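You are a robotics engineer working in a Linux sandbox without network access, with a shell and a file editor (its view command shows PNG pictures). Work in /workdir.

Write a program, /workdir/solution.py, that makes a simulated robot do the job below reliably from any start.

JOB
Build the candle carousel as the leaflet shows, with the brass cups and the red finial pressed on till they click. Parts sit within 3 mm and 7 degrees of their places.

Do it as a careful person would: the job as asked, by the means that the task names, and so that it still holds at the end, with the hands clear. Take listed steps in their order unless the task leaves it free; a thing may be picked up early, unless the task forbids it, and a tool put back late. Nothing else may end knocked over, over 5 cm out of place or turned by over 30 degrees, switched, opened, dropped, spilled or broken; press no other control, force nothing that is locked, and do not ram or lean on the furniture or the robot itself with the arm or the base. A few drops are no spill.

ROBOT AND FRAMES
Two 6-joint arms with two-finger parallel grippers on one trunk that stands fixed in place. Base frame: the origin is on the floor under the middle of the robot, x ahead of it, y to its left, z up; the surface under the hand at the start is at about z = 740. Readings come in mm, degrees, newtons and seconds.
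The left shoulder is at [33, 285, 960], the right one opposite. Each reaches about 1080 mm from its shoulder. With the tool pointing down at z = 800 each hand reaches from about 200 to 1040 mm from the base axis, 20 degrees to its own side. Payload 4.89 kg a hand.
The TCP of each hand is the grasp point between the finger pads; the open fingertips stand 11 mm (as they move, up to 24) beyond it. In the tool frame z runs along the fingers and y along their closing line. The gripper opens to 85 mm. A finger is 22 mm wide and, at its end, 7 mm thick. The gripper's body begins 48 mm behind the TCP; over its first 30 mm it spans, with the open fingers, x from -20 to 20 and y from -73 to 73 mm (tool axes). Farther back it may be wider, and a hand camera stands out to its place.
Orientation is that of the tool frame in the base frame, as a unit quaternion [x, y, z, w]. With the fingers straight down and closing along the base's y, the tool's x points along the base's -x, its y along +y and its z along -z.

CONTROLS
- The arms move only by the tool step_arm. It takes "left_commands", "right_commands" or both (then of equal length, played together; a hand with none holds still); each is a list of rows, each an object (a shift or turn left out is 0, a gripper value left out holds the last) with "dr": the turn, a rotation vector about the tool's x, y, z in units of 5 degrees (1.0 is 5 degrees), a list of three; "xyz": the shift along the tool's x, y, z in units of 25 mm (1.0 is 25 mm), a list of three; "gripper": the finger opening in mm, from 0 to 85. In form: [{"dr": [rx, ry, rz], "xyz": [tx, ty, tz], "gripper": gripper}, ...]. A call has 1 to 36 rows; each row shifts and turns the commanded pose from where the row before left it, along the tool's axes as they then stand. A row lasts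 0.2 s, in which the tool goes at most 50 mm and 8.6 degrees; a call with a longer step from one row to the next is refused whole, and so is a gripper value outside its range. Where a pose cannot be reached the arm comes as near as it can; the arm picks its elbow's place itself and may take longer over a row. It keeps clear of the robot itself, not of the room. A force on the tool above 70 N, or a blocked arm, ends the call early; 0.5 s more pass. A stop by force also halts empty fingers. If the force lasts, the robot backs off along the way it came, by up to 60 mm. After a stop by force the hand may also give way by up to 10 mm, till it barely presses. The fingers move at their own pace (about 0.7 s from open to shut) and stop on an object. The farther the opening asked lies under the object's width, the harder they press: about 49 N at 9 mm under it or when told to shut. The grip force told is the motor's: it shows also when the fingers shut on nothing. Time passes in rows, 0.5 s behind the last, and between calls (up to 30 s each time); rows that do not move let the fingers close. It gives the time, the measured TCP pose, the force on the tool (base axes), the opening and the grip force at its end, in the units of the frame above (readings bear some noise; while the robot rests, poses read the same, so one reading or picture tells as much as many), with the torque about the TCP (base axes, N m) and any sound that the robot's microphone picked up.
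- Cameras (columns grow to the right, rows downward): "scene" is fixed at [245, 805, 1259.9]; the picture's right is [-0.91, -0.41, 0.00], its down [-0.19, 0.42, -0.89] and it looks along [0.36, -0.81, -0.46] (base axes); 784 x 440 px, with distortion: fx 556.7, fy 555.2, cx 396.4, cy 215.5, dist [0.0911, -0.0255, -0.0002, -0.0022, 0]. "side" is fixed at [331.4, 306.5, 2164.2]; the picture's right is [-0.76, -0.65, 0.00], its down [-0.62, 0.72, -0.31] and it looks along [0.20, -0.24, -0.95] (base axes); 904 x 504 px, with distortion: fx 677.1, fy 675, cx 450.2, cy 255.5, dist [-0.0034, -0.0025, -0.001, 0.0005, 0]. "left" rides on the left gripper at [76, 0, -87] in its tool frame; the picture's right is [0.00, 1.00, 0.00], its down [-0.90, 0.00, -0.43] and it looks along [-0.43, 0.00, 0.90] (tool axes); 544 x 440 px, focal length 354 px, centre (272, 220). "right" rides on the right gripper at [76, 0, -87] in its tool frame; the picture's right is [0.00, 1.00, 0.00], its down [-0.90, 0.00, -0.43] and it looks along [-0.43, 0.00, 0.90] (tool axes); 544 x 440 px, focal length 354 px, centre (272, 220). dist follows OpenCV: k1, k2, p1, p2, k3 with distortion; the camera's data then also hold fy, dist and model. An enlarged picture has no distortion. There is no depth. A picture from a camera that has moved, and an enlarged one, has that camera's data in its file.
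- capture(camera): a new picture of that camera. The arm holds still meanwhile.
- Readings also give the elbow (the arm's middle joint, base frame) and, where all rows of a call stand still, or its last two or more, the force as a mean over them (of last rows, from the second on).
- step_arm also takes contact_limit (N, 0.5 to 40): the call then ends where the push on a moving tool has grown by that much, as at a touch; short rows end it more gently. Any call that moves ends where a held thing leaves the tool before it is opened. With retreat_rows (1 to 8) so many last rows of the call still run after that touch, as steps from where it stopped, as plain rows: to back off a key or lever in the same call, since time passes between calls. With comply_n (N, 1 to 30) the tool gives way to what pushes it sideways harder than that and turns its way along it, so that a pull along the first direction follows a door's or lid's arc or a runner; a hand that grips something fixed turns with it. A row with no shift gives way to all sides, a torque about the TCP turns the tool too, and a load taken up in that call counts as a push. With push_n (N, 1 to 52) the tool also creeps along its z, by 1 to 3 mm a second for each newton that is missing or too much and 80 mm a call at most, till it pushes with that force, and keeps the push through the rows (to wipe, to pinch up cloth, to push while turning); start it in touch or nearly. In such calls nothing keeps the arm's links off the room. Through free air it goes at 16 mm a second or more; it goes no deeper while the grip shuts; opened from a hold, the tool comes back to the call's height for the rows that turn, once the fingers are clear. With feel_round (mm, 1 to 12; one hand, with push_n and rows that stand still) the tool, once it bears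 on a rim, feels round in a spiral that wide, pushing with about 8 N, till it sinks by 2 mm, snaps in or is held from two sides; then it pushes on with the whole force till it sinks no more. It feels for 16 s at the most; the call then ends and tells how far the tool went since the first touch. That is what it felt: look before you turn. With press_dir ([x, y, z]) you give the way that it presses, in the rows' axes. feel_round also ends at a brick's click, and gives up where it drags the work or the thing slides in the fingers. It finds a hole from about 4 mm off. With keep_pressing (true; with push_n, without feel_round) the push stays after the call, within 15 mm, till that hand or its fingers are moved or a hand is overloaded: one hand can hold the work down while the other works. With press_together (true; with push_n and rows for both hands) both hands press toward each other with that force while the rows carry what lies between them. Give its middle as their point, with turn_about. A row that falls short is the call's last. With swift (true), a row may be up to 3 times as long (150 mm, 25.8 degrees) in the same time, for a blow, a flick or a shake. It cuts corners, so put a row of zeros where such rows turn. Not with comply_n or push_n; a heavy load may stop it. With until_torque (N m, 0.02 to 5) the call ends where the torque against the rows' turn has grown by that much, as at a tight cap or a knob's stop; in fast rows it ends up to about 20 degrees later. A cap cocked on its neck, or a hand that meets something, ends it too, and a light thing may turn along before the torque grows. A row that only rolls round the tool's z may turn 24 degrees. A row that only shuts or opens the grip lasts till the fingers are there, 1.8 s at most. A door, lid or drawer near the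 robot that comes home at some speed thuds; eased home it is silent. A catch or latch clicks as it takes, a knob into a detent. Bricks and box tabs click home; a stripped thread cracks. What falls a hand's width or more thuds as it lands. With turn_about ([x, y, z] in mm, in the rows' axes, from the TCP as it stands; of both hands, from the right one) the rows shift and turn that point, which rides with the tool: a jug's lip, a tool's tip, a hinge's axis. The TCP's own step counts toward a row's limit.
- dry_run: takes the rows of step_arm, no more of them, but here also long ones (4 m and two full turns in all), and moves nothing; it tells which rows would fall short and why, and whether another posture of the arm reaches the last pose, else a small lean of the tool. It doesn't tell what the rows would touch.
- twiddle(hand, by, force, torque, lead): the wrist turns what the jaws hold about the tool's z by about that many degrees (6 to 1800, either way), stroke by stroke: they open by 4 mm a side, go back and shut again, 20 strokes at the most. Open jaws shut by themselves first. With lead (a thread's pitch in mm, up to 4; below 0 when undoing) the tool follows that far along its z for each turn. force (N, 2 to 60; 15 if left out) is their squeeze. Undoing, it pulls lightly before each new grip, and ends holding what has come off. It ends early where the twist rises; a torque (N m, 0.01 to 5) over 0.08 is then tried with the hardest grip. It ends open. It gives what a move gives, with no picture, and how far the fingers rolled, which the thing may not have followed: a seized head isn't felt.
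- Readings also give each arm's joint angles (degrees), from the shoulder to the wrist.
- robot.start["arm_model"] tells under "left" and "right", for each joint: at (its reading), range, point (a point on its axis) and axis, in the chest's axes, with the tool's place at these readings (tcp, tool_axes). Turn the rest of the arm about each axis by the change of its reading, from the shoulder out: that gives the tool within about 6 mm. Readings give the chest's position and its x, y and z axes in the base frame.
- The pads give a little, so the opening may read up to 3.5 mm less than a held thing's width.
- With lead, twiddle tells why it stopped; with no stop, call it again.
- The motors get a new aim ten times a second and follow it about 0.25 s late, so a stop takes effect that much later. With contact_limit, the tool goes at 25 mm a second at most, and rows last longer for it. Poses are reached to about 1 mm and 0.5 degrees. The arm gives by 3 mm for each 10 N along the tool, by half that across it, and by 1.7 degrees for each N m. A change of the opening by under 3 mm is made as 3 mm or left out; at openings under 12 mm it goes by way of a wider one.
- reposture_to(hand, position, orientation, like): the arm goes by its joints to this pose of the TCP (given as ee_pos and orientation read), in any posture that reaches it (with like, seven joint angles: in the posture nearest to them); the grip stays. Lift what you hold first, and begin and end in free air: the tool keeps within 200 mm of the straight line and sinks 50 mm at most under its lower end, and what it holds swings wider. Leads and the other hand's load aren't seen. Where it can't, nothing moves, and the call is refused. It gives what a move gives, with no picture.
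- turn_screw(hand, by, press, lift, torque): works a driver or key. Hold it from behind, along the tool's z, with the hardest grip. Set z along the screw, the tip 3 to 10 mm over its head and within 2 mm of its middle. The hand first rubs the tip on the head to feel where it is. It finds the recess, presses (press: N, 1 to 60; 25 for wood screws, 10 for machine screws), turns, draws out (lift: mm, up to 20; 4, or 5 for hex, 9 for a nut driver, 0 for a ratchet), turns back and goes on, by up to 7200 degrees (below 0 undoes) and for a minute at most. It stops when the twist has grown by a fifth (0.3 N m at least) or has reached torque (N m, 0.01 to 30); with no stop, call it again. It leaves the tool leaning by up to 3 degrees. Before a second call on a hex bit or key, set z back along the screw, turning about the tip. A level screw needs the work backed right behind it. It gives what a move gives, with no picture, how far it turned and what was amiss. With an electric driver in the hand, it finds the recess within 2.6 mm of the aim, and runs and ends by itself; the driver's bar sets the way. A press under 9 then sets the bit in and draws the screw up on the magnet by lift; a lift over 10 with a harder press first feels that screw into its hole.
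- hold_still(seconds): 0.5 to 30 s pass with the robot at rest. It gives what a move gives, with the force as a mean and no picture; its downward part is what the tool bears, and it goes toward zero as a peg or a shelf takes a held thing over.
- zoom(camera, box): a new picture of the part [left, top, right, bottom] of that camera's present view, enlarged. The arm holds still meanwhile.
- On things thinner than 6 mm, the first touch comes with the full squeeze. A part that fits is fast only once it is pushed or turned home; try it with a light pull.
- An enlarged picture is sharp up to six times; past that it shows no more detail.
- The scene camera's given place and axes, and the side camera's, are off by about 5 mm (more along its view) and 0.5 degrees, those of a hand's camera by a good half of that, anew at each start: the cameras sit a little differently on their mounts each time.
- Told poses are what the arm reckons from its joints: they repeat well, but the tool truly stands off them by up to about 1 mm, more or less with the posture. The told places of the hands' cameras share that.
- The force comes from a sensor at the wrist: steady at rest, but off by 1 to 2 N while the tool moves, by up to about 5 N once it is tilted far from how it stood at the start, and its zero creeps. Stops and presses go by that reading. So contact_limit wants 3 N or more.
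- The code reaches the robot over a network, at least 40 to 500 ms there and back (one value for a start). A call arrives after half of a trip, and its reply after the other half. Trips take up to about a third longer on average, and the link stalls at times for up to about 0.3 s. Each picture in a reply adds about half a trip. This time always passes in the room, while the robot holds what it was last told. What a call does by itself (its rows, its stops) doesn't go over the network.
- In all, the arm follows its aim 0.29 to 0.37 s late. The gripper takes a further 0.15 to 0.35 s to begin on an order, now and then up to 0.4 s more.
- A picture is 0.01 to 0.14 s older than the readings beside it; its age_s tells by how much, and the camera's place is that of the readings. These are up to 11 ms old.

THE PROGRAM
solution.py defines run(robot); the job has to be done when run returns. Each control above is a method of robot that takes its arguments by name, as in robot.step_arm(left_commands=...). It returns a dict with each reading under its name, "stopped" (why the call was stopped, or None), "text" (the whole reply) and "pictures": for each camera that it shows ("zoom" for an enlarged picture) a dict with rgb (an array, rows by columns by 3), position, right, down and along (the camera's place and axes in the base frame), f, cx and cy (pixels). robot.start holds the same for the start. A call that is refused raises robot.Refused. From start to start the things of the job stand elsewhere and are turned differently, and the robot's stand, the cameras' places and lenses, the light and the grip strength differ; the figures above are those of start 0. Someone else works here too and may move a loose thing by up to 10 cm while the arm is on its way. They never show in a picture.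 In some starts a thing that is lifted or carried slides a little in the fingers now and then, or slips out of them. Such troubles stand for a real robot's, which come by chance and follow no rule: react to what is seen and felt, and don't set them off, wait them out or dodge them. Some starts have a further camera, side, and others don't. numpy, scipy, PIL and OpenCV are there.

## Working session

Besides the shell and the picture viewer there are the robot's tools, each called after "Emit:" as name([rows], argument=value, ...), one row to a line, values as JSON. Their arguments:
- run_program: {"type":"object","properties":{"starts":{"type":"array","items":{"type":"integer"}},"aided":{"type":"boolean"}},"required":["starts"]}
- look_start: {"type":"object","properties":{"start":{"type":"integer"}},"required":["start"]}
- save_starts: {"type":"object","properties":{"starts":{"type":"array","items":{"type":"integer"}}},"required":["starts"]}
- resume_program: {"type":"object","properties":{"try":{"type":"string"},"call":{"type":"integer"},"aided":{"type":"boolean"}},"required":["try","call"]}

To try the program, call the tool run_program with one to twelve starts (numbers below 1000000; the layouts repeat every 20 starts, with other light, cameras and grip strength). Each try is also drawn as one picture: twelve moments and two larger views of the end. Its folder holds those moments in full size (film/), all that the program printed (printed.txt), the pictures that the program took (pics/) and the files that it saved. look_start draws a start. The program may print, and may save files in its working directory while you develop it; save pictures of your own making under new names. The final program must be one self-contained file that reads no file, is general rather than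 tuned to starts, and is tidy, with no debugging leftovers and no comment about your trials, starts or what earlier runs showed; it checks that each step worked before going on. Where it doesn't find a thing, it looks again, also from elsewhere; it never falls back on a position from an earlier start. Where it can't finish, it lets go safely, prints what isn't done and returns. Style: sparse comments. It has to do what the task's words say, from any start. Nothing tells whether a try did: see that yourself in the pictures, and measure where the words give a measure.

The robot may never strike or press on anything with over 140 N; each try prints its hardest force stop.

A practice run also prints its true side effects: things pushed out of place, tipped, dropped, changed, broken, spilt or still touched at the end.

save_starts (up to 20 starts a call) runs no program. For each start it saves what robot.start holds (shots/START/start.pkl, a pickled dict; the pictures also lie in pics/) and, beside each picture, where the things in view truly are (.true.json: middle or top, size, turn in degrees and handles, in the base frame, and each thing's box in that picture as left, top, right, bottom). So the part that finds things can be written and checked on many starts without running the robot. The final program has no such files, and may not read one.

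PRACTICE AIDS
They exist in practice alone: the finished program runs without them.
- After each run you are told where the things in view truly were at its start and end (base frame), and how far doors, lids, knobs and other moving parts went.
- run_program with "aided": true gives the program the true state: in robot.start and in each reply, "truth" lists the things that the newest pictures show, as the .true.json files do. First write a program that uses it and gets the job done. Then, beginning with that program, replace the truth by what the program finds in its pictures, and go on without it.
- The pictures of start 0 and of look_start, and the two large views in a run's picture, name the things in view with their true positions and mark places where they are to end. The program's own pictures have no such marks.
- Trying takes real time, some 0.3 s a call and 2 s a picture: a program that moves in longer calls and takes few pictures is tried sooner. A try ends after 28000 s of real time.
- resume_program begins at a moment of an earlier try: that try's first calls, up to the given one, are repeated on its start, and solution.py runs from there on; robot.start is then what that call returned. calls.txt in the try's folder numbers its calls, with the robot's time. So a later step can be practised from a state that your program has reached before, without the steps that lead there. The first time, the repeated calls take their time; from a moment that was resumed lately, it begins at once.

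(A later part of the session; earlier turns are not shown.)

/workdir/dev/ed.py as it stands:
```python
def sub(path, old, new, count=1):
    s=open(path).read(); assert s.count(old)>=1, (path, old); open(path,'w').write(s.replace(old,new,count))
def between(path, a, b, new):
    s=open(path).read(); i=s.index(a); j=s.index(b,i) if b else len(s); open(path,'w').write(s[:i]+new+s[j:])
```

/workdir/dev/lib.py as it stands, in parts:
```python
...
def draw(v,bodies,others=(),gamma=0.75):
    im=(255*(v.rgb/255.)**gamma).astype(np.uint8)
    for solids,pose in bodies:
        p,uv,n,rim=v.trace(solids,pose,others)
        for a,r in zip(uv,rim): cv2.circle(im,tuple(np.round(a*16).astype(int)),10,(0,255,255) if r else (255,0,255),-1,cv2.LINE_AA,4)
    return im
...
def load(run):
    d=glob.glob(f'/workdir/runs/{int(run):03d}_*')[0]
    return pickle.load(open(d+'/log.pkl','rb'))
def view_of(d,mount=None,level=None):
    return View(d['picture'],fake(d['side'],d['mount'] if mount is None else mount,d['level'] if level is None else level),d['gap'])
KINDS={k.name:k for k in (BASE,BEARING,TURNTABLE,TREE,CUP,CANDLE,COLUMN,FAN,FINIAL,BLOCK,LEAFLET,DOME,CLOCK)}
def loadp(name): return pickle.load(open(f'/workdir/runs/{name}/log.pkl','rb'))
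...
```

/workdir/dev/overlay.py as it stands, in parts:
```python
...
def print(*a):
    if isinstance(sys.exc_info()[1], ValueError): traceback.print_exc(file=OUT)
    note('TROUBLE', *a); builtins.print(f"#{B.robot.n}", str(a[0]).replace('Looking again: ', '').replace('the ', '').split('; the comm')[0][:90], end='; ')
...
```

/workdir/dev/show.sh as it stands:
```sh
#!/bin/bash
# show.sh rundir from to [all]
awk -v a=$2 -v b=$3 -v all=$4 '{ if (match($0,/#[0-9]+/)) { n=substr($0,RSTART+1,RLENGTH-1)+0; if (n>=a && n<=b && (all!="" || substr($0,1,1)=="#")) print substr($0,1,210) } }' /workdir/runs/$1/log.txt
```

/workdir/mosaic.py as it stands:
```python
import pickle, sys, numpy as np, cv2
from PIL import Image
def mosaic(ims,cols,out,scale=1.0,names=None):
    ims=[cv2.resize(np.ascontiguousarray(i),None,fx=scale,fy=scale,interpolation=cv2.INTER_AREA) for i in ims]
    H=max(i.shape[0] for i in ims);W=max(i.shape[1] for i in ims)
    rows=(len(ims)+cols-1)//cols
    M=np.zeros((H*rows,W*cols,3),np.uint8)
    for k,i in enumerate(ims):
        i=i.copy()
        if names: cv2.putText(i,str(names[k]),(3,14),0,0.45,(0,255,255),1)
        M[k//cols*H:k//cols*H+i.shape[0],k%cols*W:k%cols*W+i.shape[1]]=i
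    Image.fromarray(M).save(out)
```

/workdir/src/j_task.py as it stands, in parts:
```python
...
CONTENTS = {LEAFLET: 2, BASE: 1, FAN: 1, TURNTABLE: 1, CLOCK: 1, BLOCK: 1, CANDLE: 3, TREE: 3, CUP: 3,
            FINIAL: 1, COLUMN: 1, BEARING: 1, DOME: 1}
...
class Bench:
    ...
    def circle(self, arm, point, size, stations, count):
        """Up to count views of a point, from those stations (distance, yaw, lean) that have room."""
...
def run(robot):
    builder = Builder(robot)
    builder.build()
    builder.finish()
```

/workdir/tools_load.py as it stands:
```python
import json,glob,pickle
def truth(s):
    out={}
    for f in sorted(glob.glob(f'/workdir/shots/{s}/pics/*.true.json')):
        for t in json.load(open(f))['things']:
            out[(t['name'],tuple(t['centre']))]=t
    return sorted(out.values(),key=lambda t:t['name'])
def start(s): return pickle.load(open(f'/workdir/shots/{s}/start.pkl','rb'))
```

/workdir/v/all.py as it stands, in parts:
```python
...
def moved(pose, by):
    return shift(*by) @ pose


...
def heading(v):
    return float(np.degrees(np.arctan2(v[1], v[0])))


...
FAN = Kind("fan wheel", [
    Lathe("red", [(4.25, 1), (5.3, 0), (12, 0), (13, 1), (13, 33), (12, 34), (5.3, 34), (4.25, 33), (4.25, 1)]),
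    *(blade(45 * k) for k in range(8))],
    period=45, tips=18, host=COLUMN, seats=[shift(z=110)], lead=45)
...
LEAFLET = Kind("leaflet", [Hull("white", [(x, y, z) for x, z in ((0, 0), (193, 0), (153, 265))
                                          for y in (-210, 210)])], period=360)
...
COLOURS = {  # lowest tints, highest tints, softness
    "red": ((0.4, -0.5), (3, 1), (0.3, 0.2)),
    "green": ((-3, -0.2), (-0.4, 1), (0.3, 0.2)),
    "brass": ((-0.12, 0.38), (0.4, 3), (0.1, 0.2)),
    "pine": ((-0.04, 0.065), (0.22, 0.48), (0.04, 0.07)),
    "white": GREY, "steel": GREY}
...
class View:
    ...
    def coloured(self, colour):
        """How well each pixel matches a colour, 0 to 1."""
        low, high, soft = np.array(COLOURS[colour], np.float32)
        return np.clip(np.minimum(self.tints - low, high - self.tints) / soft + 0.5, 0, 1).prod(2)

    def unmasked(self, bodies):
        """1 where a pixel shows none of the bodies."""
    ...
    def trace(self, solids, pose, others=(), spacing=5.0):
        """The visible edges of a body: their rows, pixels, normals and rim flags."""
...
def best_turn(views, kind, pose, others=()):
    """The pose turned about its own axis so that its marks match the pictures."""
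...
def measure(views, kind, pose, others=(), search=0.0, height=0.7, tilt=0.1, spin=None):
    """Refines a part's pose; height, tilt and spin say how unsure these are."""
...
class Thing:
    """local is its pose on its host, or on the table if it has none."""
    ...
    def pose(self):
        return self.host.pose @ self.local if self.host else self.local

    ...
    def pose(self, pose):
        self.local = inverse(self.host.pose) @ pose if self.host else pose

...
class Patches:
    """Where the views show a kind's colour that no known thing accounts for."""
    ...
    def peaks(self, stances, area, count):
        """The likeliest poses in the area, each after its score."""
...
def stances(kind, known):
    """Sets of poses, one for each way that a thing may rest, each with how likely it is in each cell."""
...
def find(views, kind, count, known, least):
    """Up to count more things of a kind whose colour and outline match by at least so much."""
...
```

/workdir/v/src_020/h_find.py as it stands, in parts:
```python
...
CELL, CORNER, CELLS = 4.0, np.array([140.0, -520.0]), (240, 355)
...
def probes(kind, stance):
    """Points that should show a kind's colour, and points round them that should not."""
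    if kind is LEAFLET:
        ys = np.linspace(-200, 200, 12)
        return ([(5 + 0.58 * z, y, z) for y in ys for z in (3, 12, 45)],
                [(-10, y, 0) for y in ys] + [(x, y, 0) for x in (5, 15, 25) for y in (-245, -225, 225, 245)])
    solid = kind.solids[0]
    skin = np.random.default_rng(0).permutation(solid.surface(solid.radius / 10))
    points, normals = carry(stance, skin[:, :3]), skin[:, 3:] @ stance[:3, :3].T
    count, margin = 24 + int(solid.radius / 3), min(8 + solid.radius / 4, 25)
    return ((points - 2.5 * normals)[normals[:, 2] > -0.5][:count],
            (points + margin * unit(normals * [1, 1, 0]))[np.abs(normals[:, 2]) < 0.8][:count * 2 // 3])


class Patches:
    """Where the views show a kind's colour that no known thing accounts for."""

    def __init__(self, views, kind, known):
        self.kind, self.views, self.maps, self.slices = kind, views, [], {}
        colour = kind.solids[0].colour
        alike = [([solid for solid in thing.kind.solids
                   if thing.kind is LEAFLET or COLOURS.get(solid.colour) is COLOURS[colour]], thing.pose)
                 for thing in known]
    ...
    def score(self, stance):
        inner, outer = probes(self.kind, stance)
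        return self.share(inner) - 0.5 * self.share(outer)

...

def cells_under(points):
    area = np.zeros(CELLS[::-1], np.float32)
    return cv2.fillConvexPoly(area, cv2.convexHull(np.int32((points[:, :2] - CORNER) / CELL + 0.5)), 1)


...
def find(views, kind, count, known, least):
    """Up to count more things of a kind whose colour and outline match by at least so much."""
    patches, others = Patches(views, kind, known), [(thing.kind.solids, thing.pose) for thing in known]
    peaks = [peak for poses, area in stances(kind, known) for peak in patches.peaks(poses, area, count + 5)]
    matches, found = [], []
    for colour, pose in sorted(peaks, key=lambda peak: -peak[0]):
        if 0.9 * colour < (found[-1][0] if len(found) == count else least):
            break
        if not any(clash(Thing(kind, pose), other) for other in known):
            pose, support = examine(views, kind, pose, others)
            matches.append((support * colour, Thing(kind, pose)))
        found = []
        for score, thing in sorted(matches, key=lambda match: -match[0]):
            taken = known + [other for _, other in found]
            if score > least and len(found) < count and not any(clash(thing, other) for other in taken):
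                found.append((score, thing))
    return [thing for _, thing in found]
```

```bash
cd /workdir && grep -h "find fan\|find finial\|study" runs/022_start40/log.txt | cut -c1-170; dev/show.sh 022_start40 412 416| cut -c1-150;  dev/show.sh 022_start40 431 446 | grep -v find | cut -c1-150; dev/show.sh 022_start40 476 480 | cut -c1-150; cat > v/t1.py <<'E'
exec(open('/workdir/dev/lib.py').read())
L=loadp('022_start40'); ims=[]
ds=[d for d in L['views'] if d.get('tag') and 416<d['n']<=431]
views=[view_of(d) for d in ds]
known=[Thing(KINDS[n],p) for n,p,_ in ds[-1]['things'] if n in ('leaflet','base')]
patches=Patches(views,FAN,known)
for poses,area in list(stances(FAN,known))[:1]:
    for c,p in patches.peaks(poses,area,4):
        print(round(c,2),p[:3,3])
        if p[1,3]<-300:
            vs=sorted(views,key=lambda v:-len(v.trace(FAN.solids,p)[0]))[:2]
            p1,f1=measure(vs,FAN.core,p,[],search=5.6,height=2,spin=8); print(' core',p1[:3,3],f1.support,f1.count)
            p2=best_turn(vs,FAN,p1); p3,f3=measure(vs,FAN,p2,[],height=2); print(' all',p3[:3,3],heading(p2[:3,0]),f3.support)
            ims+=[draw(v,[(FAN.solids,p3)]) for v in vs]
cv2.imwrite('v/crop.png',np.hstack(ims[:2])[...,::-1])
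E
python3 v/t1.py
```

```text
#18 find fan wheel 1/1 [0.91 [ 792 -309   -1] 0] next
#18 find finial 1/1 [0.63 [858 232  10] 88] next [0.53 [846 213   0] 0]
#61 find fan wheel 1/1 [0.92 [ 792 -308    0] 0] next
#61 find finial 1/1 [0.89 [848 210  10] 88] next
#236 find fan wheel 1/1 [0.91 [ 792 -308    0] 0] next
#236 find finial 1/1 [0.78 [845 210  10] 88] next [0.71 [846 221   0] 0]
#243 study brass cup [718. -70.  15.] 0 -> True [718. -71.  15.] 0 s=[0.81, 0.85, 0.82] 
#251 study brass cup [803.  91.  16.] 0 -> True [803.  90.  15.] 0 s=[0.85, 0.88, 0.8] 
#431 find fan wheel 0/1 next [0.44 [ 801 -385    0] 0]
#431 find finial 1/1 [0.62 [840 211  15] 108] next [0.86 [ 797 -416   10] 88]
#431 find fan wheel 1/4 [0.44 [ 801 -385    0] 0] next [0.89 [ 797 -378    1] 0]
#438 study fan wheel [ 801. -385.   17.] 0 -> True [ 798. -377.   17.] 0 s=[0.86, 0.89, 0.85] 
#494 find finial 1/1 [0.81 [848 209  10] 88] next [0.55 [847 220   0] 0]
#494 find finial 1/4 [0.81 [848 209  10] 88] next [0.56 [841 233  15] 108]
#502 study finial [848. 227.  10.] 88 -> True [848. 227.  10.] 88 s=[0.84, 0.94, 0.82] 
#414 inspect fan wheel at [ 792.9 -306.9    0.8] x=[ 1.3  1.   0.5  0.   0.  -0.2] s=0.87 n=849 
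#416 inspect fan wheel at [ 792.9 -306.9    0.8] x=[ 4.   3.3  1.3 -0.   0.  -0.3] s=0.18 n=1700 
#416 TROUBLE Looking again: the fan wheel is not where it was
#438 study fan wheel [ 801. -385.   17.] 0 -> True [ 798. -377.   17.] 0 s=[0.86, 0.89, 0.85] 
#445 review [] twist -2.4 88 82 73 79 76 77 74 84 88 79 86 88 82 71 78 79 76 71 78 84 86 79 83 87 71 78 80 71 75 86 0 79 83
#445 take fan wheel right tilt=0 pitch=0 lean=0 twist=15 width=26 gap=42
#479 inspect finial at [840.4 210.7  15.3] x=[ 2.8  2.  -0.1  0.1 -0.   1.8] s=0.34 n=185 
#479 TROUBLE Looking again: the finial is not where it was
0.52 [840. 224.   0.]
0.49 [ 800. -388.    0.]
 core [ 802.38 -384.71    0.01] 0.4905466030944477 40
 all [ 801.47 -385.33   -0.12] -20.74072379846345 0.4412951518098927
0.2 [ 792. -368.    0.]
 core [ 794.26 -374.39    0.53] 0.5799878360109125 48
 all [ 796.68 -377.59    0.89] -13.703788609957355 0.8885996779361804
0.2 [524. -44.   0.]
```

View /workdir/v/crop.png

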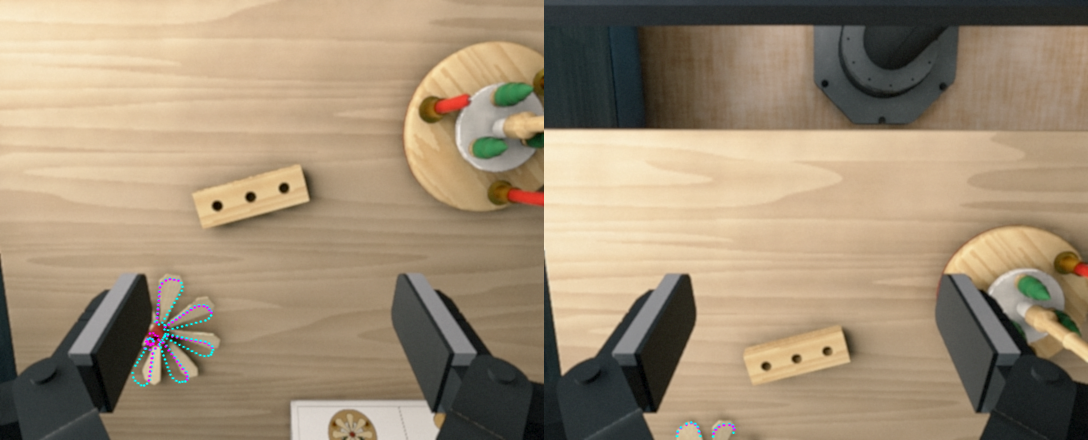

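```bash
cd /workdir && cat > v/t4.py <<'E'
exec(open('/workdir/dev/lib.py').read())
import resource,cProfile,pstats
S=pickle.load(open('/workdir/runs/022_start44/surveys.pkl','rb'))
views=[view_of(d,*S['cal'][d['side']]) for d in S['views'][:6]]
def rss(): return resource.getrusage(resource.RUSAGE_SELF).ru_maxrss//1024
print('start',rss())
def go():
    known=[]
    for kind,count in CONTENTS.items():
        t=time.process_time(); found=find(views,kind,count,known,0.3 if kind.host else 0.15); known+=found
        print(kind.name,len(found),f'{time.process_time()-t:.1f}s',rss(),[f.pose[:3,3].round(1).tolist() for f in found])
cProfile.run('go()','/tmp/prof'); pstats.Stats('/tmp/prof').sort_stats('tottime').print_stats(8)
E
python3 v/t4.py | cut -c1-170
```

```text
start 99
leaflet 2 0.7s 157 [[920.6, -28.9, 0.0], [921.9, 669.2, 0.0]]
base 1 3.6s 210 [[660.7, 4.1, 1.8]]
fan wheel 1 10.0s 419 [[772.1, -330.2, 0.3]]
turntable 1 10.0s 419 [[569.0, 256.1, 0.6]]
clock 1 3.6s 419 [[624.1, 447.3, 0.0]]
candle block 1 2.1s 419 [[602.2, -289.8, 0.9]]
candle 3 14.4s 464 [[594.4, -245.9, 5.9], [602.0, -290.2, 5.9], [609.6, -334.2, 5.6]]
tree 3 15.0s 464 [[647.3, 344.4, -0.1], [673.9, 239.7, -0.2], [893.5, 221.1, 0.6]]
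brass cup 3 16.9s 464 [[775.2, 281.3, 0.7], [841.1, 74.2, 0.9], [821.9, -179.4, 0.5]]
finial 1 15.0s 464 [[730.8, 221.5, 10.0]]
column 1 21.3s 537 [[859.2, 0.6, 1.3]]
bearing 1 12.9s 537 [[724.5, 145.3, 0.6]]
glass dome 1 2.3s 537 [[800.4, 481.9, -0.5]]
Tue Dec 29 06:41:40 2026    /tmp/prof

         11183486 function calls (10993009 primitive calls) in 108.718 seconds

   Ordered by: internal time
   List reduced from 248 to 8 due to restriction <8>

   ncalls  tottime  percall  cumtime  percall filename:lineno(function)
    36786   37.178    0.001   37.178    0.001 {warpAffine}
     4446   36.441    0.008   36.441    0.008 {warpPerspective}
2914/2173    9.150    0.003   94.397    0.043 {built-in method builtins.sum}
   181058    1.653    0.000    1.653    0.000 {method 'reduce' of 'numpy.ufunc' objects}
    38064    1.222    0.000   81.280    0.002 /workdir/v/all.py:1049(<genexpr>)
     2322    1.115    0.000    5.290    0.002 /workdir/v/all.py:97(outline)
   115644    0.998    0.000    3.557    0.000 /workdir/v/all.py:92(sweep)
```

```bash
cd /workdir && cp src/h_find.py v/h_find_old.py && python3 - <<'E'
exec(open('dev/ed.py').read())
between('src/h_find.py','class Patches:','def cells_under','''def colour_maps(views, kind, known):
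    """Layers for each view: where it shows the kind's colour, and where nothing known accounts for that."""
    colour, maps = kind.solids[0].colour, {}
    alike = [([solid for solid in thing.kind.solids
               if thing.kind is LEAFLET or COLOURS.get(solid.colour) is COLOURS[colour]], thing.pose)
             for thing in known]
    for view in views:
        free = view.unmasked([view.gripper, *alike])
        if colour == "pine":
            free *= 1 - np.maximum(view.coloured("red"), view.coloured("green"))
        maps[view] = np.dstack([view.coloured(colour) * free, free])
    return maps


def colour_peaks(maps, kind, poses, area, count):
    """The places in the area at which one of the poses suits the colour best, each after its score."""
    left, top, width, height = cv2.boundingRect(np.uint8(area > 0))
    if not width:
        return
    corner, probed = CORNER + CELL * np.array([left, top]), [probes(kind, pose) for pose in poses]
    margin = int(max(np.abs(points[:, :2]).max() for pair in probed for points in pair) / CELL) + 1

    @lru_cache
    def layer(z):
        """The views laid over one another on a level plane, in half cells."""
        x, y = corner - margin * CELL
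        plane, size = [[CELL / 2, 0, x], [0, CELL / 2, y], [0, 0, z], [0, 0, 1]], np.add([width, height], 2 * margin)
        return sum(cv2.warpPerspective(image, view.projection @ plane, 2 * size,
                                       flags=cv2.INTER_LINEAR | cv2.WARP_INVERSE_MAP) for view, image in maps.items())

    def share(points):
        """For each cell, the share of the points that show the colour if set down there."""
        steps = np.round(points / [CELL / 2, CELL / 2, 3]).astype(int) + [2 * margin, 2 * margin, 0]
        sums = sum(layer(3 * z)[y:y + 2 * height:2, x:x + 2 * width:2].view(np.complex64) for x, y, z in steps)
        return sums.real[..., 0] / (sums.imag[..., 0] + 0.25 * len(points))

    scores = np.array([share(inner) - 0.5 * share(outer) for inner, outer in probed])
    best, which = scores.max(0) * area[top:top + height, left:left + width], scores.argmax(0)
    for _ in range(count):
        row, column = np.unravel_index(best.argmax(), best.shape)
        yield best[row, column], moved(poses[which[row, column]], [*(corner + CELL * np.array([column, row])), 0])
        cv2.circle(best, (int(column), int(row)), int((min(kind.solids[0].radius, 80) / 2 + 10) / CELL), 0, -1)


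''')
sub('src/h_find.py','''        return ([(5 + 0.58 * z, y, z) for y in ys for z in (3, 12, 45)],
                [(-10, y, 0) for y in ys] + [(x, y, 0) for x in (5, 15, 25) for y in (-245, -225, 225, 245)])
''','''        beside = [(x, y, 0) for x in (5, 15, 25) for y in (-245, -225, 225, 245)]
        return (np.array([(5 + 0.58 * z, y, z) for y in ys for z in (3, 12, 45)]),
                np.array([(-10, y, 0) for y in ys] + beside))
''')
sub('src/h_find.py','''    patches, others = Patches(views, kind, known), [(thing.kind.solids, thing.pose) for thing in known]
    peaks = [peak for poses, area in stances(kind, known) for peak in patches.peaks(poses, area, count + 5)]
''','''    maps, others = colour_maps(views, kind, known), [(thing.kind.solids, thing.pose) for thing in known]
    peaks = [peak for poses, area in stances(kind, known) for peak in colour_peaks(maps, kind, poses, area, count + 5)]
''')
E
python3 v/t4.py | cut -c1-170 | head -26; sed -i 's/\.view(np.complex64) for x, y, z in steps)/ for x, y, z in steps)/; s/return sums.real\[..., 0\] \/ (sums.imag\[..., 0\] + /return sums[..., 0] \/ (sums[..., 1] + /' src/h_find.py; python3 v/t4.py | cut -c1-170 | sed -n '14,24p'
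```

```text
start 99
leaflet 2 0.8s 149 [[920.6, -28.9, 0.0], [921.9, 669.2, 0.0]]
base 1 3.4s 197 [[660.7, 4.1, 1.8]]
fan wheel 1 3.1s 211 [[772.1, -330.2, 0.3]]
turntable 1 2.9s 216 [[569.0, 256.1, 0.6]]
clock 1 2.9s 248 [[624.1, 447.3, 0.0]]
candle block 1 1.7s 248 [[602.2, -289.8, 0.9]]
candle 3 3.7s 250 [[594.4, -245.9, 5.9], [602.0, -290.2, 5.9], [609.6, -334.2, 5.6]]
tree 3 3.9s 250 [[647.3, 344.4, -0.1], [673.9, 239.7, -0.2], [893.5, 221.1, 0.6]]
brass cup 3 6.5s 250 [[775.2, 281.3, 0.7], [841.1, 74.2, 0.9], [821.9, -179.4, 0.5]]
finial 1 4.5s 250 [[730.8, 221.5, 10.0]]
column 1 5.9s 273 [[859.2, 0.6, 1.3]]
bearing 1 2.5s 273 [[724.5, 145.3, 0.6]]
glass dome 1 2.4s 273 [[800.4, 481.9, -0.5]]
Tue Dec 29 06:42:47 2026    /tmp/prof

         11112043 function calls (10921191 primitive calls) in 39.069 seconds

   Ordered by: internal time
   List reduced from 254 to 8 due to restriction <8>

   ncalls  tottime  percall  cumtime  percall filename:lineno(function)
     6696   12.673    0.002   12.673    0.002 {warpPerspective}
3289/2173    5.254    0.002   26.297    0.012 {built-in method builtins.sum}
   182336    1.494    0.000    1.494    0.000 {method 'reduce' of 'numpy.ufunc' objects}
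glass dome 1 2.1s 278 [[800.4, 481.9, -0.5]]
Tue Dec 29 06:43:31 2026    /tmp/prof

         11075257 function calls (10884405 primitive calls) in 43.281 seconds

   Ordered by: internal time
   List reduced from 253 to 8 due to restriction <8>

   ncalls  tottime  percall  cumtime  percall filename:lineno(function)
     6696   12.950    0.002   12.950    0.002 {warpPerspective}
3289/2173    9.120    0.003   30.486    0.014 {built-in method builtins.sum}
```

```bash
cd /workdir && export OMP_NUM_THREADS=1 OPENBLAS_NUM_THREADS=1 OPENCV_FOR_THREADS_NUM=1; R=($(cd runs; ls -d 02[012]*)); (python3 dev/t_survey.py ${R[@]:0:6} > v/p0.txt 2>&1 & python3 dev/t_survey.py ${R[@]:6} > v/p1.txt 2>&1; wait); cat v/p0.txt v/p1.txt
```

```text
020_start13 0 0 clock e=2 a=0 y=5
020_start13 0 1 clock e=0 a=0 y=6
020_start14 0 0 
020_start14 0 1 
020_start15 0 0 
020_start15 0 1 
020_start16 0 0 candle block e=2 a=0 y=5
020_start16 0 1 candle block e=3 a=0 y=5
021_start17 0 0 
021_start17 0 1 
021_start18 0 0 base e=7 a=0 y=7; candle block e=4 a=0 y=3; MISSING glass dome
021_start18 0 1 
021_start32 0 0 
021_start32 0 1 
021_start39 0 0 
021_start39 0 1 
022_start40 0 0 finial e=11 a=150 y=0
022_start40 0 1 
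022_start44 0 0 
022_start44 0 1 glass dome e=6 a=0 y=0
022_start49 0 0 MISSING leaflet
022_start49 0 1 MISSING leaflet
022_start51 0 0 MISSING leaflet; finial e=2 a=21 y=0
022_start51 0 1 MISSING leaflet
```

```bash
cd /workdir; ls; ls src; cat mk.sh; awk 'length>120 {print FILENAME": "FNR}' src/*.py; wc -l src/*.py
```

```text
__pycache__
dev
explib.py
mk.sh
mosaic.py
pics
runs
shots
solution.py
src
start0
tools_load.py
v
a_head.py
b_shapes.py
c_parts.py
d_vision.py
e_measure.py
f_arm.py
g_bench.py
h_find.py
i_grips.py
j_task.py
#!/bin/bash
# mk.sh aided|dev|final
cd /workdir
python3 -c "
import glob
open('solution.py','w').write('\n\n\n'.join(open(f).read().strip('\n') for f in sorted(glob.glob('src/[a-y]_*.py')))+'\n')"
if [ "$1" = aided ]; then echo "AIDED = True; DROP = ${2:-0}; SPARE = '$3'" >> solution.py; cat dev/overlay.py >> solution.py; fi
if [ "$1" = dev ]; then echo "AIDED = False; DROP = ${2:-0}; SPARE = '$3'" >> solution.py; cat dev/overlay.py >> solution.py; fi
python3 -m py_compile solution.py && wc -l solution.py
   76 src/a_head.py
  135 src/b_shapes.py
  148 src/c_parts.py
  211 src/d_vision.py
  114 src/e_measure.py
  235 src/f_arm.py
   83 src/g_bench.py
  133 src/h_find.py
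   75 src/i_grips.py
  591 src/j_task.py
 1801 total
```

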